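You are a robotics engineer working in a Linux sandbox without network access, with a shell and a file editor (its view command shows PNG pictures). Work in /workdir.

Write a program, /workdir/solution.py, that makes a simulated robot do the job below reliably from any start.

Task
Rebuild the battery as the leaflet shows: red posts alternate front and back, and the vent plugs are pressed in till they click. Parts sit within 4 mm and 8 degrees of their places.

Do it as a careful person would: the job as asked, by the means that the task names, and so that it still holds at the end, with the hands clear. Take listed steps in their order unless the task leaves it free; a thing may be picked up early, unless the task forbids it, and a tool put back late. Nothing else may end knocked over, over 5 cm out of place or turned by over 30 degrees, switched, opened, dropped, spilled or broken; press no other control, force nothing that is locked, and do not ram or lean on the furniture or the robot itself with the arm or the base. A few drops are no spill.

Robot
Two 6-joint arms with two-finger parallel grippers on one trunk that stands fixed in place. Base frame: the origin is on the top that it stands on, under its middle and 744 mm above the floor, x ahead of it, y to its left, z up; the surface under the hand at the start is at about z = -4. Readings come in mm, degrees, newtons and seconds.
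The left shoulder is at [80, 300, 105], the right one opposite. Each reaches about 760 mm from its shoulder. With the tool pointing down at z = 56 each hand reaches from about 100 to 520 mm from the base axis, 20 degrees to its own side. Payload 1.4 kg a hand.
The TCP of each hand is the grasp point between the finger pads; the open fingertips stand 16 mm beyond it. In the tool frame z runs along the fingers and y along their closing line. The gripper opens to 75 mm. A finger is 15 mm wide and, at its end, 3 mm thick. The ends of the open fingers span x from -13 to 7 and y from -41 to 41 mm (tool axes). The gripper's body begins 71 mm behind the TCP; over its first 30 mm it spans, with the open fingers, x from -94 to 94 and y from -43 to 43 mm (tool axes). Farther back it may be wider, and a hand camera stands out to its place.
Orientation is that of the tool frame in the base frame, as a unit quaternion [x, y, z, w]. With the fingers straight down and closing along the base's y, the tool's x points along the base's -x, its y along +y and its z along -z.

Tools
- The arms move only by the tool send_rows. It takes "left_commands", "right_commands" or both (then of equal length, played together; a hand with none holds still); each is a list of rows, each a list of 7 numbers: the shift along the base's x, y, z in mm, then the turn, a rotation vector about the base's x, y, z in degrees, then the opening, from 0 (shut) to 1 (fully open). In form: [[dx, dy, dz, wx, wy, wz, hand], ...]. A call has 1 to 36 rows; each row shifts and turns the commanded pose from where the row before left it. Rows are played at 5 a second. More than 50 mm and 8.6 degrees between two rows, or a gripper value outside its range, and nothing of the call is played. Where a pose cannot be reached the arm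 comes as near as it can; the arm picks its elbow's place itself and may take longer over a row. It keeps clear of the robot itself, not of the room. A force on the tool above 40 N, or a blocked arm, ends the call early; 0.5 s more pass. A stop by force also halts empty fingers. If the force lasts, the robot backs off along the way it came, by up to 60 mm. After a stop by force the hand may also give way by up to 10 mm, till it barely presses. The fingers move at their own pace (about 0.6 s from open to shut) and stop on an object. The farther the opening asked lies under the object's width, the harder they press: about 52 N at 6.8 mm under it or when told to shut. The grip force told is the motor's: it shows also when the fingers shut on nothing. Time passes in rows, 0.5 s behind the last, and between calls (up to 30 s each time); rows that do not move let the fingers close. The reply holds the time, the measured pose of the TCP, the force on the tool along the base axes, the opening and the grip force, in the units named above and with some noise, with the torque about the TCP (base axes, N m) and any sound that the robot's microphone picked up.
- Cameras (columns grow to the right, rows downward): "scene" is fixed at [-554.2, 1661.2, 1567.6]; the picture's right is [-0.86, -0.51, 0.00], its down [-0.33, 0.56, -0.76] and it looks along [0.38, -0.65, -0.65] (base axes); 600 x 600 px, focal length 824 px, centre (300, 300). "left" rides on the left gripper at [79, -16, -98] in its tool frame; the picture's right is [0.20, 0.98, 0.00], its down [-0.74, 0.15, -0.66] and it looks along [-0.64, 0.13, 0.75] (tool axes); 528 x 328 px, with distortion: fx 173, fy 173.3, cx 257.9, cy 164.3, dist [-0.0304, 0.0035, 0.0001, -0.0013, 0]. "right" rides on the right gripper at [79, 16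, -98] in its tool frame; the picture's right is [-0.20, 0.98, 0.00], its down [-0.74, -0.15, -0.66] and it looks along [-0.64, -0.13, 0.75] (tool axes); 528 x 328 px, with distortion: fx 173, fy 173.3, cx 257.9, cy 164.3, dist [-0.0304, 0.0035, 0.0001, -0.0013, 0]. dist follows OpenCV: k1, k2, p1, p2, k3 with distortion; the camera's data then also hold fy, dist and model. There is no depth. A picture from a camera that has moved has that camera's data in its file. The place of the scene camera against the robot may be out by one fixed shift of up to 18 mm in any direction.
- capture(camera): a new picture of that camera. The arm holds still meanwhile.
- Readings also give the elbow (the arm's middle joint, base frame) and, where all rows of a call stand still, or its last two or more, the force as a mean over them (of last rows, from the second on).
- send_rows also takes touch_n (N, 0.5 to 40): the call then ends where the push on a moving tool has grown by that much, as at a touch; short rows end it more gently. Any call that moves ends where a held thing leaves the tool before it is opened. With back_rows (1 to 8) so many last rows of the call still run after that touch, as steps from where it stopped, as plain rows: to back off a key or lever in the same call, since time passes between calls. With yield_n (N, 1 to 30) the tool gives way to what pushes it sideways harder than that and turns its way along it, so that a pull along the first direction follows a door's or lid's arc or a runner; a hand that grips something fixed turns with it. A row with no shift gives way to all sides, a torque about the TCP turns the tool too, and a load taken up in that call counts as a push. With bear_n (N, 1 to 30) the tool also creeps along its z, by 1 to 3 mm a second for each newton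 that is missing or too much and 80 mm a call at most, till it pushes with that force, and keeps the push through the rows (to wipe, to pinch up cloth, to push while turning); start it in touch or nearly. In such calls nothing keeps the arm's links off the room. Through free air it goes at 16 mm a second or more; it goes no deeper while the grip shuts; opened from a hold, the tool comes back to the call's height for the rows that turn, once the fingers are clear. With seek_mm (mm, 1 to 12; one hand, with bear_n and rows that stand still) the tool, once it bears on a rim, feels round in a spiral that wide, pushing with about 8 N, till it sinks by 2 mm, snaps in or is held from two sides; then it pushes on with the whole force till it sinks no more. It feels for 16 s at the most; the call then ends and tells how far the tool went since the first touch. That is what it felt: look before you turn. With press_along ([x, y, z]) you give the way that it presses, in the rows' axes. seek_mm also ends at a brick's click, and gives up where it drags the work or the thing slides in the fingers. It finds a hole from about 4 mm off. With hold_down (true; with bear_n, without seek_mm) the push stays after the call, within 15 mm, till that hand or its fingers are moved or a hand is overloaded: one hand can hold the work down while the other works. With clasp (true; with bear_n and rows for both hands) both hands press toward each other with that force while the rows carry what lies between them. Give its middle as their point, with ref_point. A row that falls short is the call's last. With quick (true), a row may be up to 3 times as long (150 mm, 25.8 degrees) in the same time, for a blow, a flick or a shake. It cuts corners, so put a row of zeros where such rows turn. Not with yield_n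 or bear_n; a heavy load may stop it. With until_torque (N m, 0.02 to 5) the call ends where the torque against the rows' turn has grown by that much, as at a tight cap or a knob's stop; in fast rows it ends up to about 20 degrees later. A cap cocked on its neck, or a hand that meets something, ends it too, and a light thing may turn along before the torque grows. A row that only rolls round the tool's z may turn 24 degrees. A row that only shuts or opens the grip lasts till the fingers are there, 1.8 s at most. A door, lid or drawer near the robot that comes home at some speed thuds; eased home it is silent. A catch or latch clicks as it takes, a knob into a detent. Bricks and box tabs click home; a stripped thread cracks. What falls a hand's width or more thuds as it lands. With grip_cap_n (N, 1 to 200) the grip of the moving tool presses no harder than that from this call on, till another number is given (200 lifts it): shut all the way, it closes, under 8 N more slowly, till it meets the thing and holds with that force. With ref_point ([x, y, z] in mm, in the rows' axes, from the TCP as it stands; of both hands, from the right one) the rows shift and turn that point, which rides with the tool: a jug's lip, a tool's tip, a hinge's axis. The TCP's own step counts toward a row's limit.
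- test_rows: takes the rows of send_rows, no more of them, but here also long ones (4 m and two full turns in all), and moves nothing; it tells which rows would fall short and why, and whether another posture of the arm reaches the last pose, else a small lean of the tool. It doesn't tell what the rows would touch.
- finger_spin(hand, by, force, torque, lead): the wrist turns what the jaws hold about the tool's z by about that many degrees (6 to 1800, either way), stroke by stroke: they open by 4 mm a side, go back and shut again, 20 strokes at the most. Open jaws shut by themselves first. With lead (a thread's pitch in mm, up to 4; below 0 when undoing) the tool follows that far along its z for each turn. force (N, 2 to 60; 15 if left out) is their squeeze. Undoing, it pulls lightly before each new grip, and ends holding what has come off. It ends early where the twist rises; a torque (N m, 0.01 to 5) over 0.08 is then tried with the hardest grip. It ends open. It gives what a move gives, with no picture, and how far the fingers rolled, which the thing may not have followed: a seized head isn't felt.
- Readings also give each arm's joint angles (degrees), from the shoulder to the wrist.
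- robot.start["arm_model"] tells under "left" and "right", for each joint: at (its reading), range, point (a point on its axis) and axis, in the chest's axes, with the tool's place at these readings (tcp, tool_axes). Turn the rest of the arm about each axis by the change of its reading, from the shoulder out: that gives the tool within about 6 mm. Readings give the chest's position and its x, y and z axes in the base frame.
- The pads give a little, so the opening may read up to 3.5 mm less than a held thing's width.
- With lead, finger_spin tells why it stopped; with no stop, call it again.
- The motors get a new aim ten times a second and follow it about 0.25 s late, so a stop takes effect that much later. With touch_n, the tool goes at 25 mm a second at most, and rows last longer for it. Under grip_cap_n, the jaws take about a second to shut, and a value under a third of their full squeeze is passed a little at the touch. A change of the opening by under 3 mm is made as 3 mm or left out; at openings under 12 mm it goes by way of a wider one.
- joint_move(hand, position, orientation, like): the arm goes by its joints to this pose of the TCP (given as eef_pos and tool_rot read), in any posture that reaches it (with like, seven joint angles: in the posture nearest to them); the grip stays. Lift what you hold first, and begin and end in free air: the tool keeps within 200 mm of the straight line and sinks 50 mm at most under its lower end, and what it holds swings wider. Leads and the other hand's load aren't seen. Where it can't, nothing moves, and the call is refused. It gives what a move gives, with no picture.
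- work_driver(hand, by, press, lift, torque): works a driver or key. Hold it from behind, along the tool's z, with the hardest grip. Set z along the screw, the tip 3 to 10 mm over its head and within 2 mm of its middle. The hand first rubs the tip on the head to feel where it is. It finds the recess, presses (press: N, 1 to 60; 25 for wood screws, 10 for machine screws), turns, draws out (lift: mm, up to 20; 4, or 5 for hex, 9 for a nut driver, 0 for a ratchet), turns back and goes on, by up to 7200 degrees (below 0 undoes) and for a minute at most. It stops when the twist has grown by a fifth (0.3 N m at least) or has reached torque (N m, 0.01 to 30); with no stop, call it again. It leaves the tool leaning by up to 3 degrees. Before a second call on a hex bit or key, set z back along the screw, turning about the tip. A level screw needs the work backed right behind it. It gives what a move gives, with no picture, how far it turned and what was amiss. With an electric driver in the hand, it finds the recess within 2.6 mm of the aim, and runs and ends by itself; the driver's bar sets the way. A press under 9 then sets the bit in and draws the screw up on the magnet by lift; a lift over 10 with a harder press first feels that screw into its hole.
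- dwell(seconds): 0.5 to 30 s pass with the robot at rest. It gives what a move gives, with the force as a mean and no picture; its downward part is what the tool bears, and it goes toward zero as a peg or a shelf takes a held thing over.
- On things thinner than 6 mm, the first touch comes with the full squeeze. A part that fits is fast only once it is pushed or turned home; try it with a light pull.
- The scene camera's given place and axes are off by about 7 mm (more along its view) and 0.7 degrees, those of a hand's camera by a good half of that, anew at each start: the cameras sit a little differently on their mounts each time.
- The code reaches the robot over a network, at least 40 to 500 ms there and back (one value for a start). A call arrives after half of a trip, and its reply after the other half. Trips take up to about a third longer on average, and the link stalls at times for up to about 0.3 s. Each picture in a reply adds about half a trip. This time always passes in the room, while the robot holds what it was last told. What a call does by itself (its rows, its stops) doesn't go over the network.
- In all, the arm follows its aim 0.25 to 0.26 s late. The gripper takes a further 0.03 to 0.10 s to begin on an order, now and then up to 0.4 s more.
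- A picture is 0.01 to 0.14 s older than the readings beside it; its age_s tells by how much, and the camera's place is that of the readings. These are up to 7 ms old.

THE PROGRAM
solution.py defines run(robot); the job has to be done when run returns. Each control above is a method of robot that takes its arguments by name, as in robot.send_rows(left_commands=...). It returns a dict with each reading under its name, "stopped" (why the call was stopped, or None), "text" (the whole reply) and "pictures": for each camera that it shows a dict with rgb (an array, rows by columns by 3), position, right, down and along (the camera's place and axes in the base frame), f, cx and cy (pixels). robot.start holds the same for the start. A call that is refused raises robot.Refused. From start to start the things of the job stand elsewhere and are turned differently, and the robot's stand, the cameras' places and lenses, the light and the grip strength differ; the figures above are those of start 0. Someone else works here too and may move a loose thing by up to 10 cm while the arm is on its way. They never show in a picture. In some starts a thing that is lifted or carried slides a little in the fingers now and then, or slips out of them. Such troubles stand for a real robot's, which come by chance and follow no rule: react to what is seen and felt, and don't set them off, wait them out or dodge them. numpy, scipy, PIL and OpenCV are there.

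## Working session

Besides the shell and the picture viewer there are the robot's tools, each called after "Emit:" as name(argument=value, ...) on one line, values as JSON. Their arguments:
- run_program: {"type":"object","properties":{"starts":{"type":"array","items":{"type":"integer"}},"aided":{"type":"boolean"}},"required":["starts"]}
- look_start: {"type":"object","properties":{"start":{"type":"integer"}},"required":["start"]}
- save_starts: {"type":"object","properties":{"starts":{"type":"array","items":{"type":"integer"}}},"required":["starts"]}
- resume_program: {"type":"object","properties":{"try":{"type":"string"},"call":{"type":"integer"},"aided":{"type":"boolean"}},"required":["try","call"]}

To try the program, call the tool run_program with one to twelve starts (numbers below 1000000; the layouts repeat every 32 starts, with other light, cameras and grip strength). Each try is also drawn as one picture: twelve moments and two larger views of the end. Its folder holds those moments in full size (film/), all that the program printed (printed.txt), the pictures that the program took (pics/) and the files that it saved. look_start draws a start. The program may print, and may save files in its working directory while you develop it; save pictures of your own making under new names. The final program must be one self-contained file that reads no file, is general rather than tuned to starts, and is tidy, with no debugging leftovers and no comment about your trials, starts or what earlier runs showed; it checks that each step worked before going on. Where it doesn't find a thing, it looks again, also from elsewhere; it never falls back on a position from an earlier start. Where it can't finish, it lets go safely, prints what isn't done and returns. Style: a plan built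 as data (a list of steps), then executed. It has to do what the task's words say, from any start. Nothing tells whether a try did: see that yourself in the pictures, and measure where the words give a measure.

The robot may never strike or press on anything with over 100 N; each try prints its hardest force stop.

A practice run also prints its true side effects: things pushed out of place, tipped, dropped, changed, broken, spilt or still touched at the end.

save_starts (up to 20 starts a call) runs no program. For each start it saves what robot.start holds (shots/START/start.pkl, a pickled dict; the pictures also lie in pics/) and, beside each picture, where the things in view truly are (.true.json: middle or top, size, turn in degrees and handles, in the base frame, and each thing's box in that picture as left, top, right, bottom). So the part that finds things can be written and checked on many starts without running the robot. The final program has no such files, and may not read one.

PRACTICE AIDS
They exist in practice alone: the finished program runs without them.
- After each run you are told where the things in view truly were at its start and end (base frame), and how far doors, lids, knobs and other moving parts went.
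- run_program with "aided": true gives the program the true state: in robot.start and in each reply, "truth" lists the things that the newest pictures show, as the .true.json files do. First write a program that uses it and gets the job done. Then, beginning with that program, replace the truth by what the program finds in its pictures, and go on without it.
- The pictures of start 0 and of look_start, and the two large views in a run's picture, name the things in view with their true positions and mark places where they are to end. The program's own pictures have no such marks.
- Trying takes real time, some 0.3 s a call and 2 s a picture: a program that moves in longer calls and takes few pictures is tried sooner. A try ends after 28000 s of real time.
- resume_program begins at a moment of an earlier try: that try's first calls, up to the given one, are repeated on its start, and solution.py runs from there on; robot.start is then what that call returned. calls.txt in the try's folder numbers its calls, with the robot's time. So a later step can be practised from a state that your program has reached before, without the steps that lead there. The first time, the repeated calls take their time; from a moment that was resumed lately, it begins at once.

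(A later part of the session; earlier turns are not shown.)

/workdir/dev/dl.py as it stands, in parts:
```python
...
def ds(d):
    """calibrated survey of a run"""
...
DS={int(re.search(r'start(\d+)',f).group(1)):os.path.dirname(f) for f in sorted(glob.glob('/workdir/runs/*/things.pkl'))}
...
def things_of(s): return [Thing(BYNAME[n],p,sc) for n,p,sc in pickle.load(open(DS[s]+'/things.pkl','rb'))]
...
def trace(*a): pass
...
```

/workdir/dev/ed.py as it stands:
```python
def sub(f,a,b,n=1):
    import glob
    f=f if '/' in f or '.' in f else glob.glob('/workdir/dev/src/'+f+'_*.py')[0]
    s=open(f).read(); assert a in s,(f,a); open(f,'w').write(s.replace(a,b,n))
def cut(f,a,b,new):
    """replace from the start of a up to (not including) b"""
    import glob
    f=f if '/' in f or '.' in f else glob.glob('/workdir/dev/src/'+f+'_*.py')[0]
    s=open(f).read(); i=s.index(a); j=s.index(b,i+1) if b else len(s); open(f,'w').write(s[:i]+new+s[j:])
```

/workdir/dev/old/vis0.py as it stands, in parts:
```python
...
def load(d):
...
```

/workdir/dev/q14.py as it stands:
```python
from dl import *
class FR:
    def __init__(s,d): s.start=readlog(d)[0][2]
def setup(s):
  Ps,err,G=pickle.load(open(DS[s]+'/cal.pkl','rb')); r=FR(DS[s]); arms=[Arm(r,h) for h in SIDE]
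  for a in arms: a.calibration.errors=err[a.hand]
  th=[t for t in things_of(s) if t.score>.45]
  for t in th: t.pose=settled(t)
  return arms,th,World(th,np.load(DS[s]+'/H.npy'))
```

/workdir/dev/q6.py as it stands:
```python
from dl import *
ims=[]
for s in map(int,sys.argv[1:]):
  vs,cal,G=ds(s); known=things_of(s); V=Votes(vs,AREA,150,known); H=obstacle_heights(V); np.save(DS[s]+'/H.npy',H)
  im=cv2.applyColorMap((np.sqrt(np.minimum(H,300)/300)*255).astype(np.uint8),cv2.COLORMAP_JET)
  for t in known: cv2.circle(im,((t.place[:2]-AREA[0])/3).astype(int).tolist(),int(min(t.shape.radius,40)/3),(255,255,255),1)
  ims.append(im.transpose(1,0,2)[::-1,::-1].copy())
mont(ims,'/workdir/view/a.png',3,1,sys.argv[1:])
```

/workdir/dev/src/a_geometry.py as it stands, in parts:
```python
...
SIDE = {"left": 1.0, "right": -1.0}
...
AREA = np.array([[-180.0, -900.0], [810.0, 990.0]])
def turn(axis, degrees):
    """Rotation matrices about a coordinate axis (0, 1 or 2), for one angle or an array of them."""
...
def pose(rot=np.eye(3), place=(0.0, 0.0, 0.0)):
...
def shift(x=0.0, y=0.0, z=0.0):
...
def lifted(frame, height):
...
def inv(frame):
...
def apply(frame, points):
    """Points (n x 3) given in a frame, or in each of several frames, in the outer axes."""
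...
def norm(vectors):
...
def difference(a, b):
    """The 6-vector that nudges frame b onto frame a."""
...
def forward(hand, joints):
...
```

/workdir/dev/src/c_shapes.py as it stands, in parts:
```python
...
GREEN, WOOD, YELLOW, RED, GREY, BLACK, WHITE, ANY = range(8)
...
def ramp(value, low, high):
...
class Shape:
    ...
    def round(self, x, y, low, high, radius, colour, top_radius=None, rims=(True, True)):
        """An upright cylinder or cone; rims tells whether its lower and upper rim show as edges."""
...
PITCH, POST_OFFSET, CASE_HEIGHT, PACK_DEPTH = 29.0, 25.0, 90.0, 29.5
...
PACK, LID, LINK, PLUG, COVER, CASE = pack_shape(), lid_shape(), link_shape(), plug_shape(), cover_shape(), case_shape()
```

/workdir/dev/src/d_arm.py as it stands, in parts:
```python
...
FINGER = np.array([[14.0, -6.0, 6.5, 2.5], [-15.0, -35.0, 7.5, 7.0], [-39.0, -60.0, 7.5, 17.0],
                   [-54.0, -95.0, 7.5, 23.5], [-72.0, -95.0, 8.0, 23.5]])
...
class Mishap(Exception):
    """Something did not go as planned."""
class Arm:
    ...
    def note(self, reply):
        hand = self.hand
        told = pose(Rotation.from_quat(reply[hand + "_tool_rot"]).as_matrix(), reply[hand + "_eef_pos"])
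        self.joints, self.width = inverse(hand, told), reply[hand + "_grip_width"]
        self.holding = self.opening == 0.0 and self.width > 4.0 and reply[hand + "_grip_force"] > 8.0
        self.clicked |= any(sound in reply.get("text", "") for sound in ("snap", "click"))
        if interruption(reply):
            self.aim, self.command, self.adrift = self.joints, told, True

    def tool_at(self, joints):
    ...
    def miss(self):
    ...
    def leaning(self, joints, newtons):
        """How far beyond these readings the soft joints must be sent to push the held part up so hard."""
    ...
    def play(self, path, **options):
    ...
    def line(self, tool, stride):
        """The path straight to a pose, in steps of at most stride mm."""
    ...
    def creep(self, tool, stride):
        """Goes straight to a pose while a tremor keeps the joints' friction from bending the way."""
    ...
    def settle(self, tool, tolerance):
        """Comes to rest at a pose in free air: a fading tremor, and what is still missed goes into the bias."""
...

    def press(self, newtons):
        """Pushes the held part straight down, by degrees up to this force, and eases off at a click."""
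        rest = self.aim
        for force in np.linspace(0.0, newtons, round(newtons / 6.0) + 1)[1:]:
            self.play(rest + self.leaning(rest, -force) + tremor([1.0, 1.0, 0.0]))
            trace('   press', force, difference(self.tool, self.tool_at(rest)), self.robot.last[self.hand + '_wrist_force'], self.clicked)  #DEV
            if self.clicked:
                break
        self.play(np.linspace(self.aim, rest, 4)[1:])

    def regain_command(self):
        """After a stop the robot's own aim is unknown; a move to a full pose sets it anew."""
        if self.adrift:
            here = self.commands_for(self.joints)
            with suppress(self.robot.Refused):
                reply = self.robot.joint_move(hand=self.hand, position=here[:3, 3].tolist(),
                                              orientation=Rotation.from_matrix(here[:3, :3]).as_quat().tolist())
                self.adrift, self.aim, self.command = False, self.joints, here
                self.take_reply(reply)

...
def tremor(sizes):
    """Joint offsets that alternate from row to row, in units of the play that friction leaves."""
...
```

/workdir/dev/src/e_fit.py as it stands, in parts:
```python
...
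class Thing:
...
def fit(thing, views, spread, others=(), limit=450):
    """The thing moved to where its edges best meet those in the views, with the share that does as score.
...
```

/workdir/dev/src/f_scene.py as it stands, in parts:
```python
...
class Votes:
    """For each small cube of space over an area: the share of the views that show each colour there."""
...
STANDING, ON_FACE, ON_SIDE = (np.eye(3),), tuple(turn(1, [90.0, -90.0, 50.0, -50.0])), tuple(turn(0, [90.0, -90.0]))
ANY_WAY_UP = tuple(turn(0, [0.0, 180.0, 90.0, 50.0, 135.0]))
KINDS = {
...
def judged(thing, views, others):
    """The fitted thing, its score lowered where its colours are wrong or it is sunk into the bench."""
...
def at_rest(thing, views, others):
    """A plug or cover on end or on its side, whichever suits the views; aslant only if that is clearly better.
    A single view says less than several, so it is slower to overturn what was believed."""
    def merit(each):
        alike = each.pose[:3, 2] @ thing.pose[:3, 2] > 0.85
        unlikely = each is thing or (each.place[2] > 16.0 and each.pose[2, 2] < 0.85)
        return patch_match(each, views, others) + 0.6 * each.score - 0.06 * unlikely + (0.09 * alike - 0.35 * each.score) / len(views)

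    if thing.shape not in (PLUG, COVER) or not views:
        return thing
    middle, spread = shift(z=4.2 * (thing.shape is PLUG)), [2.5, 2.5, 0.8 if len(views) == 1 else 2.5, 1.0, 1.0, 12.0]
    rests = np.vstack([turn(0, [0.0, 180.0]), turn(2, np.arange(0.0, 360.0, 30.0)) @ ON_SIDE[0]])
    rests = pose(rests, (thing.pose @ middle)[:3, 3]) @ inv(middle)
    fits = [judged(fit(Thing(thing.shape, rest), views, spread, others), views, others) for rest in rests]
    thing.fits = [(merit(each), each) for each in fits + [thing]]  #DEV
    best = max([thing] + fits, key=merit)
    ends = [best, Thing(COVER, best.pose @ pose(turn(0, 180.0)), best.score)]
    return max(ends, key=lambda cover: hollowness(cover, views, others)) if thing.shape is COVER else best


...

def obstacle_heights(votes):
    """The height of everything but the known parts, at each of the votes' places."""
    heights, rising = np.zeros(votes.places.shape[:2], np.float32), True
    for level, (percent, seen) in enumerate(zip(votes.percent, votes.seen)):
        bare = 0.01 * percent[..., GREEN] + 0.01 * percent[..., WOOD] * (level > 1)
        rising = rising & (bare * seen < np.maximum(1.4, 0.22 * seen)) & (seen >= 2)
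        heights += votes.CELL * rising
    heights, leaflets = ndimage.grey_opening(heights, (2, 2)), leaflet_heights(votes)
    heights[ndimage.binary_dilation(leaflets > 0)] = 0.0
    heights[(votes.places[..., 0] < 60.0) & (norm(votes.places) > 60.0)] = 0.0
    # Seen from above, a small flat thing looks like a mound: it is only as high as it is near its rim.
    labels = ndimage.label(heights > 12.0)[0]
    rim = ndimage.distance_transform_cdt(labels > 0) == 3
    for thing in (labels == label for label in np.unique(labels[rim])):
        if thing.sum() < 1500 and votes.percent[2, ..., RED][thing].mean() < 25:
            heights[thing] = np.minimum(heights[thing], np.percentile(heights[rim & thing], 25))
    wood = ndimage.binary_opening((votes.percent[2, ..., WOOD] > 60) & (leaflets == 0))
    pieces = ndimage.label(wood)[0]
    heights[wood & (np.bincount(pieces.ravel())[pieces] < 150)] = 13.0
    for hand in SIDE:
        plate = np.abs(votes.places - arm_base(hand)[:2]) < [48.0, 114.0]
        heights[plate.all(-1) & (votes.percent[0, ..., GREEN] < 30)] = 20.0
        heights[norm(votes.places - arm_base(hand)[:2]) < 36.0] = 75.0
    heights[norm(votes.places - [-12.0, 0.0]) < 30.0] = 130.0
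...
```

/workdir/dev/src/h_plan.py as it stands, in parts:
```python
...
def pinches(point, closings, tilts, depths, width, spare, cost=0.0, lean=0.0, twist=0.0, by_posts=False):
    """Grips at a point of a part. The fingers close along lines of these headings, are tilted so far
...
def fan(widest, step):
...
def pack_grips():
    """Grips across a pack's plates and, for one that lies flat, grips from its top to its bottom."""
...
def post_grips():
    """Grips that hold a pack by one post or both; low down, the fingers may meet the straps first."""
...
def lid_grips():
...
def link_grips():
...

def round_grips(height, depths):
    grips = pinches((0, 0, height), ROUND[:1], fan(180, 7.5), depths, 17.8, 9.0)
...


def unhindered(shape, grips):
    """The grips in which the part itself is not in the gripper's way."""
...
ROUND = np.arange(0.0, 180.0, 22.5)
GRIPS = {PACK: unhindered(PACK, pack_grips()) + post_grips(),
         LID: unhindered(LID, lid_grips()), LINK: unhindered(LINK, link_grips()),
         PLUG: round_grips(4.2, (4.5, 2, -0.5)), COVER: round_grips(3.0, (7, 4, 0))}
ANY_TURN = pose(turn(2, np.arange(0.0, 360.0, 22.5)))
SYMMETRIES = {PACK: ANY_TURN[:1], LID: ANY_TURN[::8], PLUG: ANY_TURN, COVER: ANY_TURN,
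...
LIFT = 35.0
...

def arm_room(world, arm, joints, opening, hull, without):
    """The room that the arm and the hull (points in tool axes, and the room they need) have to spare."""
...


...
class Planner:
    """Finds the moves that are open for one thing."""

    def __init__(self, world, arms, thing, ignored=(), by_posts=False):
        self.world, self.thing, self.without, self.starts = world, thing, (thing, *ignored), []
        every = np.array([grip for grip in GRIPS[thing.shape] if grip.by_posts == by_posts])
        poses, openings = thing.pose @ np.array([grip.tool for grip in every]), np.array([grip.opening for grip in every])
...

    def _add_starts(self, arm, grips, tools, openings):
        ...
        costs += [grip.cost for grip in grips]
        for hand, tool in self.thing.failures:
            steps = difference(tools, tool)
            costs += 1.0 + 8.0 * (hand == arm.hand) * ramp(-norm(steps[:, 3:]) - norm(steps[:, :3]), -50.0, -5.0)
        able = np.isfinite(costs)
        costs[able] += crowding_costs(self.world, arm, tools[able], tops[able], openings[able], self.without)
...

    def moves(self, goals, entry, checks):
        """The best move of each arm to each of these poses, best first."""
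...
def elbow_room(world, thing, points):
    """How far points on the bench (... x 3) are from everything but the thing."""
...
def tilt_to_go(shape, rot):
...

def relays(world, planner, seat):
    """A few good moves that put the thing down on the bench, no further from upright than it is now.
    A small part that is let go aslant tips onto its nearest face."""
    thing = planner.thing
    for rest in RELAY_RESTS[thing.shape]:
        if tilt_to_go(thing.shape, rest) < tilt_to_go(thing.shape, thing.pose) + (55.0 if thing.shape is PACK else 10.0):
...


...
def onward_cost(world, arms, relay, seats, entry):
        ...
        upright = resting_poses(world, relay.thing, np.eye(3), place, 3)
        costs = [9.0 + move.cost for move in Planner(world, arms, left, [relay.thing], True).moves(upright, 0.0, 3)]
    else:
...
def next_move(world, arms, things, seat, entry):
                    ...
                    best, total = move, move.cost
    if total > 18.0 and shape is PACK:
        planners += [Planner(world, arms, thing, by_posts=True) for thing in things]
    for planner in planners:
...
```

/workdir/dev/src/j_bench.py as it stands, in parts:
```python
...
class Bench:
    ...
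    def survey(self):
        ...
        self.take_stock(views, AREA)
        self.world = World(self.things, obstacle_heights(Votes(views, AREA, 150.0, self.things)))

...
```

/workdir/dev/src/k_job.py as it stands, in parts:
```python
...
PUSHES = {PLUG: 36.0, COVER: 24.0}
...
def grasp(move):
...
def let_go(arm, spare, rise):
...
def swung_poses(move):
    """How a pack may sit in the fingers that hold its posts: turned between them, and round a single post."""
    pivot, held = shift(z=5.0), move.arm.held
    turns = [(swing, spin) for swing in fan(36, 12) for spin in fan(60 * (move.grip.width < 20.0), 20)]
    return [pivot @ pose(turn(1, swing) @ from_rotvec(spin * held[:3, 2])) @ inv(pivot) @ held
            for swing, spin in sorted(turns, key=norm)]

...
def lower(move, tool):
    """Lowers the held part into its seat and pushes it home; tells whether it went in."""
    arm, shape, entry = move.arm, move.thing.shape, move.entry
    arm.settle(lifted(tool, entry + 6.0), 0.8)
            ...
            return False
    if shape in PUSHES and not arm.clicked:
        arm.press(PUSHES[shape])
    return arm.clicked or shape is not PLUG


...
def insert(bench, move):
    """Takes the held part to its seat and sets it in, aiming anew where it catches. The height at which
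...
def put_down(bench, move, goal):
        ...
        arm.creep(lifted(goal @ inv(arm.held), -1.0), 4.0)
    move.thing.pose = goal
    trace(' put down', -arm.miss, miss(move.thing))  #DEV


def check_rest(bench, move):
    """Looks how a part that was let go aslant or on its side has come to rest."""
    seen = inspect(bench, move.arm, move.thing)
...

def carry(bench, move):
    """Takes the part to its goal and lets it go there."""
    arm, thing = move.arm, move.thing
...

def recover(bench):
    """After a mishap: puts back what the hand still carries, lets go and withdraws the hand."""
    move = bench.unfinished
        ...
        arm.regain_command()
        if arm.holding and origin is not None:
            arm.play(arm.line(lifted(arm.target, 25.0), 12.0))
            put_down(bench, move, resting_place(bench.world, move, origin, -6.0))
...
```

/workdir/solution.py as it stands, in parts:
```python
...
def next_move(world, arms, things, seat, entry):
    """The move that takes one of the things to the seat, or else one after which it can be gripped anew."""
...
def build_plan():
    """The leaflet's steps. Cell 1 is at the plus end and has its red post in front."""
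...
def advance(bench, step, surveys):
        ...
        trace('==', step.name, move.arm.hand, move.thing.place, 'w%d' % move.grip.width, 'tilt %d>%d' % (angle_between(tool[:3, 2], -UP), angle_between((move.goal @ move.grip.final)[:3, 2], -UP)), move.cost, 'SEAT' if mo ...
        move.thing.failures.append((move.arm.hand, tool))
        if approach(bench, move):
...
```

```bash
cd /workdir/dev; cat > e1.py <<'E'
from ed import *
# clicks and presses
sub('d','''        self.clicked |= any(sound in reply.get("text", "") for sound in ("snap", "click"))
''','''        heard = reply.get("text", "").partition("heard:")[2]
        self.clicked = (self.clicked or "snap" in heard or "click" in heard) and "pop" not in heard
''')
cut('d','    def press(self','    def regain_command','''    def press(self, newtons):
        """Pushes the held part straight down, by degrees up to this force, and eases off at a click. Returns
        the force at hand: a tilted tool gives less, as the aim may lie only so far beyond where it is."""
        rest = self.aim
        lag = difference(*forward(self.hand, [rest + self.leaning(rest, 1.0), rest]))
        newtons = min(newtons, 95.0 / norm(lag[:3]), 18.5 / norm(lag[3:]))
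        for force in np.linspace(0.0, newtons, round(newtons / 6.0) + 1)[1:]:
            self.play(rest + self.leaning(rest, -force) + tremor([1.0, 1.0, 0.0]))
            trace('   press', force, difference(self.tool, self.tool_at(rest)), self.robot.last[self.hand + '_wrist_force'], self.clicked)  #DEV
            if self.clicked:
                break
        self.play(np.linspace(self.aim, rest + self.leaning(rest, -3.0), 4)[1:])
        return newtons

''')
sub('k','''    """Lowers the held part into its seat and pushes it home; tells whether it went in."""''','''    """Lowers the held part into its seat and pushes it home; tells whether it went in.
    A plug that can't be pushed hard enough in this grip is left standing in its hole."""''')
sub('k','''    if shape in PUSHES and not arm.clicked:
        arm.press(PUSHES[shape])
    return arm.clicked or shape is not PLUG
''','''    force = arm.press(PUSHES[shape]) if shape in PUSHES and not arm.clicked else 0.0
    return arm.clicked or force < 30.0
''')
sub('k','''    pivot, held = shift(z=5.0), move.arm.held
    turns = [(swing, spin) for swing in fan(36, 12) for spin in fan(60 * (move.grip.width < 20.0), 20)]
''','''    pivot, held = shift(z=5.0), move.arm.held
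    hanging = max(fan(150, 5), key=lambda swing: move.arm.tool[2, :3] @ turn(1, swing) @ held[:3, 2])
    turns = [(swing, spin) for swing in {*fan(36, 12), *(hanging + fan(12, 12))} for spin in fan(60 * (move.grip.width < 20.0), 20)]
''')
sub('k','''    move.thing.pose = goal
    trace(' put down', -arm.miss, miss(move.thing))  #DEV
''','''    trace(' put down', -arm.miss, miss(Thing(move.thing.shape, goal)))  #DEV
    move.thing.pose = goal
    if arm.miss[2] < -8.0:
        arm.creep(lifted(arm.tool, -2.0), 12.0)
        bench.unclear = move.thing.place
''')
sub('k','def recover(bench):','''def push_home(move):
    """Presses in a plug that stands in its hole."""
    grasp(move)
    move.arm.press(PUSHES[PLUG])
    if not move.arm.clicked:
        raise Mishap("it doesn't click")
    move.thing.pose = move.goal
    let_go(move.arm, 6.0, LIFT)


def slide(bench, move):
    """Slides a link along the bench under the shut fingers."""
    arm, tool = move.arm, move.thing.pose @ move.grip.tool
    arm.settle(lifted(tool, 15.0), 1.5)
    for place in (move.thing.pose, move.goal):
        arm.creep(lifted(place @ move.grip.tool, -7.0), 5.0)
        trace(' slide', -arm.miss)  #DEV
    move.thing.pose = arm.tool @ inv(move.grip.tool)
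    arm.play(arm.line(lifted(arm.tool, 5.0), 12.0))
    let_go(arm, 25.0, LIFT)
    check_rest(bench, move)


def make_move(bench, move):
    thing = move.thing
    in_hole = norm(difference(thing.pose, move.goal)[:3] * [1, 1, 0.4]) < 3.0 and tilt_to_go(thing.shape, thing.pose) < 10.0
    if not move.grip.width:
        slide(bench, move)
    elif thing.shape is PLUG and move.entry and in_hole and len(thing.failures) < 3:
        push_home(move)
    else:
        carry(bench, move)


def recover(bench):''')
sub('k','''            carry(bench, move)
        move.thing.failures.pop()''','''            make_move(bench, move)
        move.thing.failures.pop()''')
sub('k','''        if arm.holding and origin is not None:
''','''        if arm.clicked and move.thing.shape is PLUG and move.entry:
            move.thing.pose = move.goal
        elif arm.holding and origin is not None:
''')
sub('k','''    """After a mishap: puts back what the hand still carries, lets go and withdraws the hand."""''','''    """After a mishap: puts back what the hand still carries, unless it has clicked home, and withdraws the hand."""''')
sub('k','''"""Looks how a part that was let go aslant or on its side has come to rest."""''','''"""Looks how a part that was slid, or let go aslant or on its side, has come to rest."""''')
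# rests
sub('f','''    rests = np.vstack([turn(0, [0.0, 180.0]), turn(2, np.arange(0.0, 360.0, 30.0)) @ ON_SIDE[0]])
    rests = pose(rests, (thing.pose @ middle)[:3, 3]) @ inv(middle)
    fits = [judged(fit(Thing(thing.shape, rest), views, spread, others), views, others) for rest in rests]
''','''    sides = [turn(2, np.arange(0.0, 360.0, 30.0)) @ turn(0, tilt) for tilt in (90.0, PLUG_PROPPED)[:1 + (thing.shape is PLUG)]]
    rests = pose(np.vstack([turn(0, [0.0, 180.0]), *sides]), (thing.pose @ middle)[:3, 3]) @ inv(middle)
    plainly_upright = thing.pose[2, 2] > 0.98 and thing.score > 0.72
    fits = [judged(fit(Thing(thing.shape, rest), views, spread, others), views, others) for rest in rests[:1 if plainly_upright else None]]
''')
sub('f','''ANY_WAY_UP = tuple(turn(0, [0.0, 180.0, 90.0, 50.0, 135.0]))''','''PLUG_PROPPED = 64.5     # the tilt of a plug that lies on the rim of its head and the tip of its stem
ANY_WAY_UP = tuple(turn(0, [0.0, 180.0, 90.0, PLUG_PROPPED, 135.0]))''')
# what hidden ground there is
sub('f','def obstacle_heights(votes):\n    """The height of everything but the known parts, at each of the votes\' places."""','def obstacle_heights(votes, things):\n    """The height of everything but these things, at each of the votes\' places."""')
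sub('f','''    for hand in SIDE:
        plate =''','''    for thing in (thing for thing in things if apply(thing.pose, thing.shape.skin[:, :3])[:, 2].min() > 4.0):
        local = apply(inv(thing.pose), np.insert(votes.places, 2, thing.place[2], axis=-1))
        heights[(norm(local - np.clip(local, thing.shape.low, thing.shape.high)) < 6.0) & (heights < 6.0)] = 6.0
    for hand in SIDE:
        plate =''')
sub('f','''    for thing in (labels == label for label in np.unique(labels[rim])):
        if thing.sum() < 1500 and votes.percent[2, ..., RED][thing].mean() < 25:
            heights[thing] = np.minimum(heights[thing], np.percentile(heights[rim & thing], 25))''','''    for mound in (labels == label for label in np.unique(labels[rim])):
        if mound.sum() < 1500 and votes.percent[2, ..., RED][mound].mean() < 25:
            heights[mound] = np.minimum(heights[mound], np.percentile(heights[rim & mound], 25))''')
sub('j','obstacle_heights(Votes(views, AREA, 150.0, self.things))','obstacle_heights(Votes(views, AREA, 150.0, self.things), self.things)')
# planner
sub('h','def round_grips','''def sliding_grips():
    """The shut fingers set on a link's face, to slide it out of a place where it can't be gripped."""
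    return [replace(grip, final=grip.tool) for x in (-PITCH / 2, -6, 6, PITCH / 2) for top in (0, 180) for lean in fan(24, 12)
            for grip in pinches((x, 0, 0), ROUND, top + fan(24, 12), (-5.5,), 0.0, 0.0, 16.0, lean)]


def round_grips''')
sub('h','''GRIPS = {PACK: unhindered(PACK, pack_grips()) + post_grips(),
         LID: unhindered(LID, lid_grips()), LINK: unhindered(LINK, link_grips()),
         PLUG: round_grips(4.2, (4.5, 2, -0.5)), COVER: round_grips(3.0, (7, 4, 0))}
''','''GRIPS = {PACK: unhindered(PACK, pack_grips()), LID: unhindered(LID, lid_grips()), LINK: unhindered(LINK, link_grips()),
         PLUG: round_grips(4.2, (4.5, 2, -0.5)), COVER: round_grips(3.0, (7, 4, 0))}
LAST_RESORTS = {PACK: post_grips(), LINK: sliding_grips()}
''')
sub('h','ignored=(), by_posts=False):','ignored=(), grips=GRIPS):')
sub('h','every = np.array([grip for grip in GRIPS[thing.shape] if grip.by_posts == by_posts])','every = np.array(grips[thing.shape])')
sub('h','[relay.thing], True).moves','[relay.thing], LAST_RESORTS).moves')
sub('h','''    if total > 18.0 and shape is PACK:
        planners += [Planner(world, arms, thing, by_posts=True) for thing in things]''','''    if total > 18.0 and shape in LAST_RESORTS:
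        planners += [Planner(world, arms, thing, grips=LAST_RESORTS) for thing in things]''')
sub('h','''        for hand, tool in self.thing.failures:
            steps = difference(tools, tool)
            costs += 1.0 + 8.0 * (hand == arm.hand) * ramp(-norm(steps[:, 3:]) - norm(steps[:, :3]), -50.0, -5.0)
''','''        for hand, tool, opening in self.thing.failures:
            steps, apart = difference(tools, tool), norm(fingertips(tools, openings)[:, None] - fingertips(tool, opening)[:, None])
            costs += 1.0 + 5.0 * (hand == arm.hand) * ramp(-norm(steps[:, 3:]) - norm(steps[:, :3]), -50.0, -5.0)
            costs += 5.0 * ramp(-apart.min((1, 2)), -20.0, -5.0)
''')
sub('h','def arm_room(','''def fingertips(tools, openings):
    """Where the two fingertips are (... x 2 x 3)."""
    across = tools[..., None, :3, 1] * np.multiply.outer(openings, [[-0.5], [0.5]])
    return apply(tools, [(0.0, 0.0, FINGER[0, 0])]) + across


def arm_room(''')
sub('h','''def relays(world, planner, seat):
    """A few good moves that put the thing down on the bench, no further from upright than it is now.
    A small part that is let go aslant tips onto its nearest face."""
    thing = planner.thing
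    for rest''','''def slid_poses(world, thing):
    """Poses nearby to which the thing can be slid without meeting anything."""
    outline = apply(thing.pose, thing.shape.edges[:, :3]) * [1, 1, 0]
    ways = 55.0 * turn(2, np.arange(0.0, 360.0, 20.0))[..., 0]
    room = elbow_room(world, thing, outline + (np.linspace(0.0, 1.0, 6)[:, None, None] * ways)[:, :, None]).min(2)
    return pose(np.eye(3), ways[room.min(0) > np.clip(room[0] - 1.0, 0.0, 6.0)]) @ thing.pose


def relays(world, planner, seat):
    """A few good moves that put the thing down on the bench, no further from upright than it is now.
    A small part that is let go aslant tips onto its nearest face."""
    thing = planner.thing
    if planner.sliding:
        yield from planner.moves(slid_poses(world, thing), 0.0, 12)
        return
    for rest''')
sub('h','''        every = np.array(grips[thing.shape])
''','''        every, self.sliding = np.array(grips[thing.shape]), grips is LAST_RESORTS and thing.shape is LINK
''')
E
python3 e1.py; sed -n '/^def pose/,/^def shift/p' src/a_geometry.py; grep -n "obstacle_heights" *.py | head; python3 q7.py 7 18
```

```text
def pose(rot=np.eye(3), place=(0.0, 0.0, 0.0)):
    out = np.zeros(np.broadcast_shapes(np.shape(rot)[:-2], np.shape(place)[:-1]) + (4, 4))
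    out[..., :3, :3], out[..., :3, 3], out[..., 3, 3] = rot, place, 1.0
    return out


def shift(x=0.0, y=0.0, z=0.0):
e1.py:101:sub('f','def obstacle_heights(votes):\n    """The height of everything but the known parts, at each of the votes\' places."""','def obstacle_heights(votes, things):\n    """The height of everything but these things, at each of the votes\' places."""')
e1.py:113:sub('j','obstacle_heights(Votes(views, AREA, 150.0, self.things))','obstacle_heights(Votes(views, AREA, 150.0, self.things), self.things)')
q6.py:4:  vs,cal,G=ds(s); known=things_of(s); V=Votes(vs,AREA,150,known); H=obstacle_heights(V); np.save(DS[s]+'/H.npy',H)
== 7 . . . . . pa(80)l59:39>29/12+(90)pa(90)r59:40>50/13+(0)pa(0)r23:10>9/4[4s] . . . . . li(0)l0:26>26/20+(0)li(0)r16:20>19/14 . . . . . pl(146)r17:17>35/13+(90)pl(90)r17:29>59/17 .
== 18 . . . pa(0)l23:0>0/2+(0)pa(0)l23:10>9/4 pa(0)l23:49>50/11+(0)pa(0)l23:10>9/4 pa(89)l71:19>19/13+(90)pa(90)r59:40>50/13+(0)pa(0)l23:10>9/4[5s] . . . . li(0)l16:15>0/18 li(0)l0:16>16/18+(0)li(0)l16:0>0/7 . . . . . . .
```

```bash
cd /workdir/dev; cat > e1.py <<'E'
from ed import *
sub('k','failures.append((move.arm.hand, tool))','failures.append((move.arm.hand, tool, move.grip.opening))')
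sub('k','''    move.thing.pose = arm.tool @ inv(move.grip.tool)
    arm.play(arm.line(lifted(arm.tool, 5.0), 12.0))
    let_go(arm, 25.0, LIFT)
    check_rest(bench, move)
''','''    move.thing.pose = arm.tool @ inv(move.grip.tool)
    bench.unclear = move.thing.place
    arm.play(arm.line(lifted(arm.tool, LIFT), 12.0))
''')
sub('k','a part that was slid, or let go aslant or on its side, has','a part that was let go aslant or on its side has')
E
python3 e1.py; sed -i 's/obstacle_heights(V)/obstacle_heights(V,known)/' q6.py; python3 - <<'E'
from q14 import *
arms,th,W=setup(17); t=[t for t in th if t.shape is LINK and abs(t.place[1]-78)<9][0]; st=build_plan()[8]
for k in range(4):
    m=next_move(W,arms,[t],th[0].pose@st.seat,st.entry); T=t.pose@m.grip.tool; print(m.arm.hand,m.grip.width,m.cost,fingertips(T,m.grip.opening).round().tolist()); t.failures.append((m.arm.hand,T,m.grip.opening))
vs,cal,G=ds(12); known=things_of(12); H=obstacle_heights(Votes(vs,AREA,150,known),known); H0=np.load(DS[12]+'/H.npy'); print((H!=H0).sum())
E
cat src/*.py harness.py x6.py > ../solution.py
```

```text
left 45.0 3.6014979946531214 [[468.0, 58.0, 10.0], [431.0, 98.0, 10.0]]
left 16.0 7.3743289815216 [[430.0, 80.0, 10.0], [448.0, 97.0, 10.0]]
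left 16.0 9.988311273493212 [[452.0, 57.0, 10.0], [466.0, 78.0, 10.0]]
left 45.0 14.150622615942744 [[431.0, 98.0, 10.0], [468.0, 58.0, 10.0]]
2123
```

Emit:
run_program(starts=[7,22,1,3,11,16], aided=true)

```text
start 7: the program ran to its end; ended at 2412 s after 1209 calls; force stops 0; side effects: none; picture: runs/027_start7/film.png
truly, at the start (base frame, mm): lead plate pack middle [73.0, -136.0, 52.0], turned -99.0 degrees; lead plate pack middle [478.0, -48.0, 18.0], turned 178.0 degrees; lead plate pack middle [404.0, -135.0, 52.0], turned 97.0 degrees; lead plate pack middle [314.0, 63.0, 60.0], turned -41.0 degrees; lead plate pack middle [407.0, 19.0, 60.0], turned 92.0 degrees; lead plate pack middle [383.0, -320.0, 52.0], turned -171.0 degrees; battery lid middle [457.0, -576.0, 21.0], turned 0.0 degrees; lead link middle [126.0, -251.0, 3.0], turned 105.0 degrees; lead link middle [405.0, -229.0, 3.0], turned 158.0 degrees; lead link middle [277.0, -481.0, 9.0], turned 92.0 degrees; lead link middle [141.0, -402.0, 3.0], turned 99.0 degrees; lead link middle [510.0, -494.0, 3.0], turned -155.0 degrees; plus terminal cover middle [379.0, -654.0, 14.0], turned -162.0 degrees; vent plug middle [292.0, -361.0, 10.0], turned -48.0 degrees; vent plug middle [310.0, -468.0, 16.0], turned 91.0 degrees; vent plug middle [310.0, -508.0, 16.0], turned 91.0 degrees
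truly, at the end (base frame, mm): lead plate pack middle [275.0, -233.0, 58.0], turned -89.0 degrees; lead plate pack middle [277.0, -320.0, 58.0], turned 91.0 degrees; lead plate pack middle [274.0, -205.0, 58.0], turned 91.0 degrees; lead plate pack middle [278.0, -291.0, 58.0], turned -89.0 degrees; lead plate pack middle [277.0, -262.0, 58.0], turned 91.0 degrees; lead plate pack middle [273.0, -175.0, 58.0], turned -89.0 degrees; battery lid middle [276.0, -248.0, 95.0], turned -89.0 degrees; lead link middle [302.0, -304.0, 103.0], turned 88.0 degrees; lead link middle [299.0, -189.0, 103.0], turned 91.0 degrees; lead link middle [301.0, -247.0, 103.0], turned 92.0 degrees; lead link middle [250.0, -219.0, 103.0], turned 91.0 degrees; lead link middle [252.0, -276.0, 103.0], turned -90.0 degrees; plus terminal cover middle [250.0, -176.0, 108.0], turned -8.0 degrees; vent plug middle [277.0, -320.0, 109.0], turned -121.0 degrees; vent plug middle [275.0, -175.0, 109.0], turned 47.0 degrees; vent plug middle [275.0, -204.0, 109.0], turned 25.0 degrees
vent plug of cell 6: it doesn't go in
vent plug of cell 6: it doesn't go in
vent plug of cell 6: it doesn't go in
vent plug of cell 6: it doesn't go in
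left 0 cpu 177 MB 382

start 22: the program ran to its end; ended at 1154 s after 608 calls; force stops 0; side effects: none; picture: runs/027_start22/film.png
truly, at the start (base frame, mm): lead plate pack middle [602.0, 149.0, 52.0], turned 9.0 degrees; lead plate pack middle [354.0, 7.0, 9.0], turned -74.0 degrees; lead plate pack middle [409.0, -203.0, 52.0], turned -50.0 degrees; lead plate pack middle [203.0, 35.0, 52.0], turned -81.0 degrees; lead plate pack middle [428.0, -137.0, 52.0], turned -97.0 degrees; lead plate pack middle [131.0, 142.0, 52.0], turned 137.0 degrees; battery lid middle [429.0, -506.0, 20.0], turned 1.0 degrees; lead link middle [74.0, -551.0, 3.0], turned -164.0 degrees; lead link middle [152.0, -84.0, 3.0], turned -161.0 degrees; lead link middle [155.0, -173.0, 3.0], turned 62.0 degrees; lead link middle [441.0, -339.0, 9.0], turned -101.0 degrees; lead link middle [58.0, -172.0, 3.0], turned -171.0 degrees; plus terminal cover middle [339.0, -338.0, 14.0], turned -2.0 degrees; vent plug middle [298.0, -243.0, 8.0], turned -16.0 degrees; vent plug middle [299.0, -349.0, 16.0], turned 84.0 degrees; vent plug middle [295.0, -389.0, 16.0], turned 84.0 degrees
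truly, at the end (base frame, mm): lead plate pack middle [286.0, -170.0, 58.0], turned -96.0 degrees; lead plate pack middle [283.0, -197.0, 58.0], turned 84.0 degrees; lead plate pack middle [289.0, -140.0, 58.0], turned 84.0 degrees; lead plate pack middle [293.0, -112.0, 58.0], turned -95.0 degrees; lead plate pack middle [294.0, -82.0, 58.0], turned 84.0 degrees; battery lid middle [291.0, -126.0, 95.0], turned 84.0 degrees; lead link middle [269.0, -95.0, 103.0], turned -95.0 degrees; lead link middle [321.0, -71.0, 103.0], turned 84.0 degrees; lead link middle [316.0, -129.0, 103.0], turned -96.0 degrees; lead link middle [262.0, -153.0, 103.0], turned 85.0 degrees; lead link middle [309.0, -186.0, 103.0], turned 85.0 degrees; plus terminal cover middle [274.0, -52.0, 108.0], turned 105.0 degrees; vent plug middle [284.0, -198.0, 109.0], turned -174.0 degrees; vent plug middle [298.0, -54.0, 109.0], turned 33.0 degrees; vent plug middle [295.0, -83.0, 109.0], turned 78.0 degrees; vent plug middle [292.0, -112.0, 109.0], turned 168.0 degrees
link of cells 2 and 3: the fingers don't get round it
left 0 cpu 126 MB 368

start 1: the program ran to its end; ended at 1682 s after 864 calls; force stops 0; side effects: none; picture: runs/027_start1/film.png
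truly, at the start (base frame, mm): lead plate pack middle [277.0, 600.0, 50.0], turned -127.0 degrees; lead plate pack middle [553.0, 651.0, 23.0], turned 77.0 degrees; lead plate pack middle [308.0, 507.0, 50.0], turned -25.0 degrees; lead plate pack middle [403.0, 396.0, 50.0], turned 71.0 degrees; lead plate pack middle [503.0, 267.0, 50.0], turned 21.0 degrees; lead plate pack middle [299.0, 426.0, 50.0], turned 97.0 degrees; battery lid middle [433.0, -45.0, 21.0], turned -103.0 degrees; lead link middle [512.0, 188.0, 1.0], turned -152.0 degrees; lead link middle [207.0, 153.0, 1.0], turned 81.0 degrees; lead link middle [281.0, 339.0, 1.0], turned 129.0 degrees; lead link middle [546.0, -48.0, 1.0], turned -19.0 degrees; lead link middle [390.0, -173.0, 6.0], turned -83.0 degrees; plus terminal cover middle [152.0, 51.0, 6.0], turned -135.0 degrees; vent plug middle [365.0, 74.0, 14.0], turned 77.0 degrees; vent plug middle [356.0, 35.0, 14.0], turned 77.0 degrees; vent plug middle [346.0, -4.0, 14.0], turned 77.0 degrees
truly, at the end (base frame, mm): lead plate pack middle [380.0, 270.0, 56.0], turned -103.0 degrees; lead plate pack middle [362.0, 185.0, 56.0], turned 77.0 degrees; lead plate pack middle [395.0, 326.0, 56.0], turned -104.0 degrees; lead plate pack middle [387.0, 297.0, 56.0], turned 77.0 degrees; lead plate pack middle [376.0, 242.0, 56.0], turned 77.0 degrees; lead plate pack middle [369.0, 214.0, 56.0], turned -103.0 degrees; battery lid middle [378.0, 256.0, 93.0], turned -103.0 degrees; lead link middle [402.0, 250.0, 101.0], turned 78.0 degrees; lead link middle [415.0, 305.0, 101.0], turned 75.0 degrees; lead link middle [359.0, 290.0, 101.0], turned -103.0 degrees; lead link middle [389.0, 194.0, 101.0], turned 76.0 degrees; lead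 link middle [348.0, 233.0, 101.0], turned 77.0 degrees; plus terminal cover middle [370.0, 332.0, 106.0], turned -59.0 degrees; vent plug middle [394.0, 326.0, 107.0], turned 63.0 degrees; vent plug middle [387.0, 298.0, 107.0], turned 153.0 degrees; vent plug middle [381.0, 270.0, 107.0], turned 153.0 degrees
plate pack of cell 5: stopped in row 14 (left hand): the held thing left the tool
plate pack of cell 6: stopped in row 25 (left hand): the held thing left the tool
plate pack of cell 6: stopped in row 5 (left hand): the held thing left the tool
plate pack of cell 6: the fingers don't get round it
plate pack of cell 6: the fingers don't get round it
link of cells 1 and 2: stopped in row 5 (left hand): the held thing left the tool
link of cells 2 and 3: stopped in row 5 (left hand): the held thing left the tool
left 0 cpu 149 MB 385

start 3: the program ran to its end; ended at 1279 s after 632 calls; force stops 0; side effects: none; picture: runs/027_start3/film.png
truly, at the start (base frame, mm): lead plate pack middle [184.0, 313.0, 15.0], turned -15.0 degrees; lead plate pack middle [317.0, 473.0, 59.0], turned 162.0 degrees; lead plate pack middle [158.0, 133.0, 51.0], turned -64.0 degrees; lead plate pack middle [409.0, 281.0, 51.0], turned -74.0 degrees; lead plate pack middle [93.0, 490.0, 51.0], turned 169.0 degrees; lead plate pack middle [357.0, 346.0, 55.0], turned -149.0 degrees; battery lid middle [414.0, 10.0, 20.0], turned 83.0 degrees; lead link middle [421.0, -253.0, 2.0], turned 153.0 degrees; lead link middle [159.0, -60.0, 2.0], turned 99.0 degrees; lead link middle [218.0, -68.0, 8.0], turned 112.0 degrees; lead link middle [381.0, 166.0, 2.0], turned -135.0 degrees; lead link middle [60.0, -102.0, 2.0], turned 61.0 degrees; plus terminal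 cover middle [180.0, 30.0, 7.0], turned -172.0 degrees; vent plug middle [302.0, 83.0, 7.0], turned -117.0 degrees; vent plug middle [320.0, -14.0, 15.0], turned 92.0 degrees; vent plug middle [322.0, -54.0, 15.0], turned 92.0 degrees
truly, at the end (base frame, mm): lead plate pack middle [284.0, 161.0, 57.0], turned -87.0 degrees; lead plate pack middle [283.0, 191.0, 57.0], turned 93.0 degrees; lead plate pack middle [281.0, 249.0, 57.0], turned 93.0 degrees; lead plate pack middle [281.0, 220.0, 57.0], turned -87.0 degrees; lead plate pack middle [285.0, 132.0, 57.0], turned 92.0 degrees; lead plate pack middle [280.0, 276.0, 57.0], turned -87.0 degrees; battery lid middle [283.0, 204.0, 94.0], turned 92.0 degrees; lead link middle [310.0, 147.0, 102.0], turned -89.0 degrees; lead link middle [305.0, 263.0, 102.0], turned -87.0 degrees; lead link middle [259.0, 174.0, 102.0], turned 92.0 degrees; lead link middle [308.0, 206.0, 102.0], turned -87.0 degrees; lead link middle [257.0, 233.0, 102.0], turned 91.0 degrees; plus terminal cover middle [254.0, 275.0, 107.0], turned -79.0 degrees; vent plug middle [280.0, 277.0, 108.0], turned 109.0 degrees; vent plug middle [281.0, 248.0, 108.0], turned -175.0 degrees; vent plug middle [282.0, 219.0, 108.0], turned -176.0 degrees
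link of cells 1 and 2: it doesn't sit right in the fingers
left 0 cpu 124 MB 372

start 11: the program ran to its end; ended at 1112 s after 612 calls; force stops 0; side effects: none; picture: runs/027_start11/film.png
truly, at the start (base frame, mm): lead plate pack middle [421.0, 557.0, 62.0], turned -102.0 degrees; lead plate pack middle [514.0, 333.0, 54.0], turned 96.0 degrees; lead plate pack middle [509.0, 273.0, 54.0], turned -107.0 degrees; lead plate pack middle [687.0, 451.0, 54.0], turned 124.0 degrees; lead plate pack middle [558.0, 629.0, 28.0], turned 78.0 degrees; lead plate pack middle [185.0, 437.0, 54.0], turned 126.0 degrees; battery lid middle [456.0, -155.0, 23.0], turned -52.0 degrees; lead link middle [454.0, 139.0, 5.0], turned -84.0 degrees; lead link middle [157.0, -18.0, 5.0], turned 8.0 degrees; lead link middle [521.0, 155.0, 5.0], turned 132.0 degrees; lead link middle [86.0, -22.0, 5.0], turned -129.0 degrees; lead link middle [274.0, -52.0, 11.0], turned 143.0 degrees; plus terminal cover middle [171.0, -98.0, 10.0], turned -168.0 degrees; vent plug middle [374.0, 113.0, 10.0], turned -139.0 degrees; vent plug middle [352.0, 12.0, 18.0], turned 78.0 degrees; vent plug middle [343.0, -27.0, 18.0], turned 78.0 degrees
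truly, at the end (base frame, mm): lead plate pack middle [373.0, 246.0, 60.0], turned -102.0 degrees; lead plate pack middle [379.0, 275.0, 60.0], turned 78.0 degrees; lead plate pack middle [386.0, 304.0, 60.0], turned -101.0 degrees; lead plate pack middle [362.0, 191.0, 60.0], turned -102.0 degrees; lead plate pack middle [355.0, 162.0, 60.0], turned 78.0 degrees; lead plate pack middle [368.0, 219.0, 60.0], turned 78.0 degrees; battery lid middle [370.0, 232.0, 97.0], turned -102.0 degrees; lead link middle [407.0, 284.0, 105.0], turned -102.0 degrees; lead link middle [340.0, 209.0, 105.0], turned 78.0 degrees; lead link middle [352.0, 266.0, 105.0], turned 78.0 degrees; lead link middle [383.0, 171.0, 105.0], turned 78.0 degrees; lead link middle [395.0, 228.0, 105.0], turned -102.0 degrees; plus terminal cover middle [361.0, 308.0, 110.0], turned -91.0 degrees; vent plug middle [385.0, 303.0, 111.0], turned 74.0 degrees; vent plug middle [379.0, 275.0, 111.0], turned 155.0 degrees; vent plug middle [373.0, 247.0, 111.0], turned 155.0 degrees
plate pack of cell 6: the fingers don't get round it
left 0 cpu 135 MB 363

start 16: the program ran to its end; ended at 1024 s after 537 calls; force stops 0; side effects: none; picture: runs/027_start16/film.png
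truly, at the start (base frame, mm): lead plate pack middle [415.0, 195.0, 49.0], turned 6.0 degrees; lead plate pack middle [141.0, 158.0, 49.0], turned -174.0 degrees; lead plate pack middle [292.0, 130.0, 57.0], turned -37.0 degrees; lead plate pack middle [382.0, -113.0, 49.0], turned 38.0 degrees; lead plate pack middle [118.0, -131.0, 49.0], turned 20.0 degrees; lead plate pack middle [469.0, 239.0, 49.0], turned 175.0 degrees; battery lid middle [434.0, -348.0, 20.0], turned -83.0 degrees; lead link middle [351.0, -4.0, 0.0], turned -30.0 degrees; lead link middle [450.0, -186.0, 0.0], turned 15.0 degrees; lead link middle [231.0, -260.0, 6.0], turned -6.0 degrees; lead link middle [169.0, -33.0, 0.0], turned -83.0 degrees; lead link middle [137.0, -350.0, 0.0], turned -167.0 degrees; vent plug middle [329.0, -261.0, 13.0], turned 97.0 degrees; vent plug middle [334.0, -300.0, 13.0], turned 97.0 degrees; vent plug middle [339.0, -340.0, 13.0], turned 97.0 degrees; vent plug middle [343.0, -380.0, 13.0], turned 97.0 degrees
truly, at the end (base frame, mm): lead plate pack middle [282.0, -128.0, 55.0], turned -83.0 degrees; lead plate pack middle [279.0, -100.0, 55.0], turned 97.0 degrees; lead plate pack middle [267.0, -14.0, 55.0], turned -84.0 degrees; lead plate pack middle [272.0, -43.0, 55.0], turned 97.0 degrees; lead plate pack middle [275.0, -71.0, 55.0], turned -83.0 degrees; lead plate pack middle [285.0, -157.0, 55.0], turned 97.0 degrees; battery lid middle [276.0, -86.0, 92.0], turned -83.0 degrees; lead link middle [256.0, -118.0, 100.0], turned 97.0 degrees; lead link middle [248.0, -60.0, 100.0], turned -82.0 degrees; lead link middle [301.0, -83.0, 100.0], turned -83.0 degrees; lead link middle [294.0, -26.0, 100.0], turned 98.0 degrees; lead link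 middle [309.0, -140.0, 100.0], turned 97.0 degrees; plus terminal cover middle [242.0, -18.0, 105.0], turned 166.0 degrees; vent plug middle [267.0, -14.0, 106.0], turned 127.0 degrees; vent plug middle [271.0, -43.0, 106.0], turned 14.0 degrees; vent plug middle [274.0, -72.0, 106.0], turned 16.0 degrees
link of cells 5 and 6: stopped in row 5 (right hand): the held thing left the tool
left 0 cpu 109 MB 375
```

```bash
cd /workdir/dev; ./brief.sh 027 > o1.txt; awk '/####/{f=($2=="027_start7"||$2=="027_start1")} f' o1.txt | grep -v " held " | cut -c1-130; awk -F/ '$1>=600' ../runs/027_start7/trace.txt | grep "==\|held\|caught\|base" | sed 's/  */ /g' | cut -c1-100 | head -24
```

```text
#### 027_start1
97/64 t90 SURVEY 20 matched 18 rms [0.4 0.3 0.5] cpu 81 low [] 
190/82 t314 == pack 5 left [300.5 424.5 55.9] w23 tilt 0>0 0.73 relay part 0>0 
242/99 t405 found pack [276.0 430.1 55.7] 0.19 0.71 T[ 0.2 -0.4 -0.8] t0/0 
242/99 t405 == pack 5 left [276.0 430.1 55.7] w23 tilt 10>10 3.10 relay part 0>0 
278/106 t490 == pack 6 left [559.1 644.8 27.4] w59 tilt 49>29 18.39 posts part 70>90 
323/122 t570 found pack [386.2 509.7 22.5] 82.72 0.68 T[ 0.5 -0.0 -1.7] t80/82 
323/122 t570 == pack 6 left [386.2 509.7 22.5] w59 tilt 7>0 5.74 posts part 82>90 
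370/138 t660 found pack [384.9 539.0 17.8] 87.72 0.68 T[ 0.3 -1.3 -0.0] t87/87 
370/138 t660 == pack 6 left [384.9 539.0 17.8] w59 tilt 13>10 7.75 posts part 87>90 
380/139 t694 MISHAP the fingers don't get round it 
411/153 t740 found pack [385.0 538.9 18.3] 88.42 0.69 T[ 0.1 -1.2 -0.4] t87/88 
411/153 t740 == pack 6 left [385.0 538.9 18.3] w71 tilt 5>0 13.71 relay part 88>90 
420/154 t775 MISHAP the fingers don't get round it 
451/168 t822 found pack [385.2 539.7 16.9] 88.06 0.69 T[-1.0 -0.9 0.9] t87/88 
451/168 t822 == pack 6 left [385.2 539.7 16.9] w71 tilt 5>0 17.06 relay part 88>90 
470/171 t871 == pack 6 left [310.0 540.0 11.4] w59 tilt 40>50 16.22 posts part 90>0 
564/197 t1051 found link [279.1 340.1 6.1] 0.86 0.78 T[-0.7 0.6 -0.3] t0/0 
621/215 t1165 found link [512.2 187.9 7.8] 0.40 0.73 T[ 1.4 0.4 -2.0] t0/0 
660/222 t1257 == link of cells 4 and 5 right [ 381.3 -176.7 10.8] w45 tilt 10>10 2.68 relay part 12>0 
692/227 t1335 == link of cells 5 and 6 left [539.2 -54.1 5.5] w16 tilt 29>30 14.46 SEAT part 0>0 
#### 027_start7
97/64 t101 SURVEY 19 matched 16 rms [0.4 0.4 0.5] cpu 75 low [('case', np.float64(0.53))] 
194/84 t341 == pack 6 right [478.2 -46.8 21.3] w59 tilt 39>29 11.37 posts part 80>90 
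313/106 t605 == link of cells 4 and 5 right [ 510.3 -493.5 5.3] w16 tilt 19>14 15.85 SEAT part 12>0 
331/109 t645 == link of cells 5 and 6 left [ 125.5 -249.9 4.8] w0 tilt 26>26 19.72 relay part 0>0 
367/124 t725 found plug [ 292.9 -358.0 11.8] 64.66 0.69 T[-1.3 -1.4 0.9] t143/64 
367/124 t725 found link [ 128.1 -223.3 5.3] 2.92 0.62 T[-0.2 0.2 0.4] t0/2 
367/124 t725 == link of cells 5 and 6 left [ 128.1 -223.3 5.3] w0 tilt 16>16 17.82 relay part 0>0 
403/139 t804 found link [ 126.5 -222.8 6.0] 11.49 0.64 T[ 1.4 0.7 -0.4] t0/11 
403/139 t804 == link of cells 5 and 6 left [ 126.5 -222.8 6.0] w0 tilt 21>21 18.39 relay part 11>11 
439/154 t883 found link [ 130.3 -219.6 6.8] 2.18 0.63 T[-0.4 0.4 -1.2] t0/2 
439/154 t883 == link of cells 5 and 6 left [ 130.3 -219.6 6.8] w0 tilt 16>16 17.68 relay part 0>0 
476/169 t964 found link [ 136.3 -190.5 7.2] 8.99 0.62 T[-0.4 -0.7 -1.6] t0/8 
713/196 t1450 MISHAP it doesn't go in 
789/211 t1616 MISHAP it doesn't go in 
908/225 t1843 MISHAP it doesn't go in 
918/227 t1866 == vent plug of cell 6 right [ 404.1 -302.8 7.5] w17 tilt 0>0 14.11 SEAT part 0>0 
985/240 t2012 MISHAP it doesn't go in 
1090/305 t2132 found plug [ 410.9 -301.2 11.8] 179.72 0.76 T[ 0.8 -0.5 -1.1] t180/179 
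1090/305 t2132 == vent plug of cell 6 right [ 410.9 -301.2 11.8] w17 tilt 29>35 23.67 relay part 180>115 
1109/308 t2198 == vent plug of cell 6 right [ 124.8 -484.4 11.3] w17 tilt 14>14 5.49 relay part 119>90 
1111/309 t2206 == vent plug of cell 6 right [ 123.2 -485.4 8.9] w17 tilt 44>44 21.41 SEAT part 89>0 
600/182 t1234 == vent plug of cell 6 right [ 292.9 -358.0 11.8] w17 tilt 27>37 11.50 SEAT part 64>0
602/183 t1237 == vent plug of cell 6 right [ 292.4 -358.6 11.2] w17 tilt 34>30 11.91 SEAT part 64>0
612/185 t1262 held 0.49 [-3.5 3.1 1.4 -0.9 -5.6 4.9] T[-4.2 2.8 3.2] t151/6 16.50
612/185 t1262 base 0.65 [ 1.6 -0.6 -0.5 0.0 0.1 -0.3]
616/185 t1274 caught [0.0 0.0] [ 0.8 -0.1 6.8] [-0.7 2.2]
618/186 t1276 held 0.52 [-4.3 -6.8 6.5 -3.8 3.0 0.5] T[-1.4 11.9 7.6] t158/4 16.50
618/186 t1276 base 0.66 [ 1.6 -0.2 -0.4 0.2 0.2 -0.2]
627/186 t1292 caught [ 0.7 -2.8] [ 0.8 -0.4 1.2] [-0.7 2.2]
629/187 t1295 held 0.48 [ 0.6 0.1 -1.1 1.9 1.8 0.5] T[-0.2 11.6 6.3] t156/2 16.50
629/187 t1295 base 0.62 [ 1.6 -0.2 -0.5 -0.0 0.2 -0.3]
631/187 t1301 caught [ 1.0 -3.8] [ 0.7 -3.3 3.9] [-1.4 5.6]
633/188 t1304 held 0.49 [-0.3 0.1 -0.3 0.4 0.3 -0.6] T[-0.9 10.7 6.4] t155/0 16.50
633/188 t1304 base 0.62 [ 1.8 0.3 -0.8 0.1 0.2 -0.2]
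636/188 t1312 caught [ 1.7 -7.2] [ 2.3 -8.5 5.2] [-1.4 4.8]
638/189 t1314 held 0.50 [ 0.6 0.2 -1.0 1.7 1.3 0.8] T[-0.9 9.4 5.6] t156/1 16.50
638/189 t1314 base 0.64 [ 1.6 0.3 -0.8 0.0 0.1 -0.1]
640/189 t1321 caught [ 0.7 -6.0] [ 2.0 -7.2 5.9] [-1.1 3.6]
642/190 t1323 held 0.48 [ 0.0 -0.1 -0.1 0.0 0.0 -0.0] T[-1.4 10.4 5.8] t156/0 16.50
642/190 t1323 base 0.65 [ 1.8 -0.1 -0.5 0.1 0.2 -0.2]
645/190 t1332 caught [-0.2 -4.6] [ 0.2 -4.0 5.6] [-1.1 3.6]
647/191 t1334 held 0.57 [ 3.6 3.8 4.8 -3.7 -6.9 3.6] T[-4.2 7.3 11.6] t157/8 16.50
647/191 t1334 base 0.69 [ 1.6 0.2 -0.2 0.1 0.2 -0.1]
656/191 t1351 caught [ 2.7 -4.3] [ 0.0 1.0 -4.0] [-1.1 3.6]
658/192 t1353 held 0.53 [-0.1 0.1 -0.3 0.4 -0.9 -0.3] T[-2.0 7.0 12.6] t163/1 16.50
```

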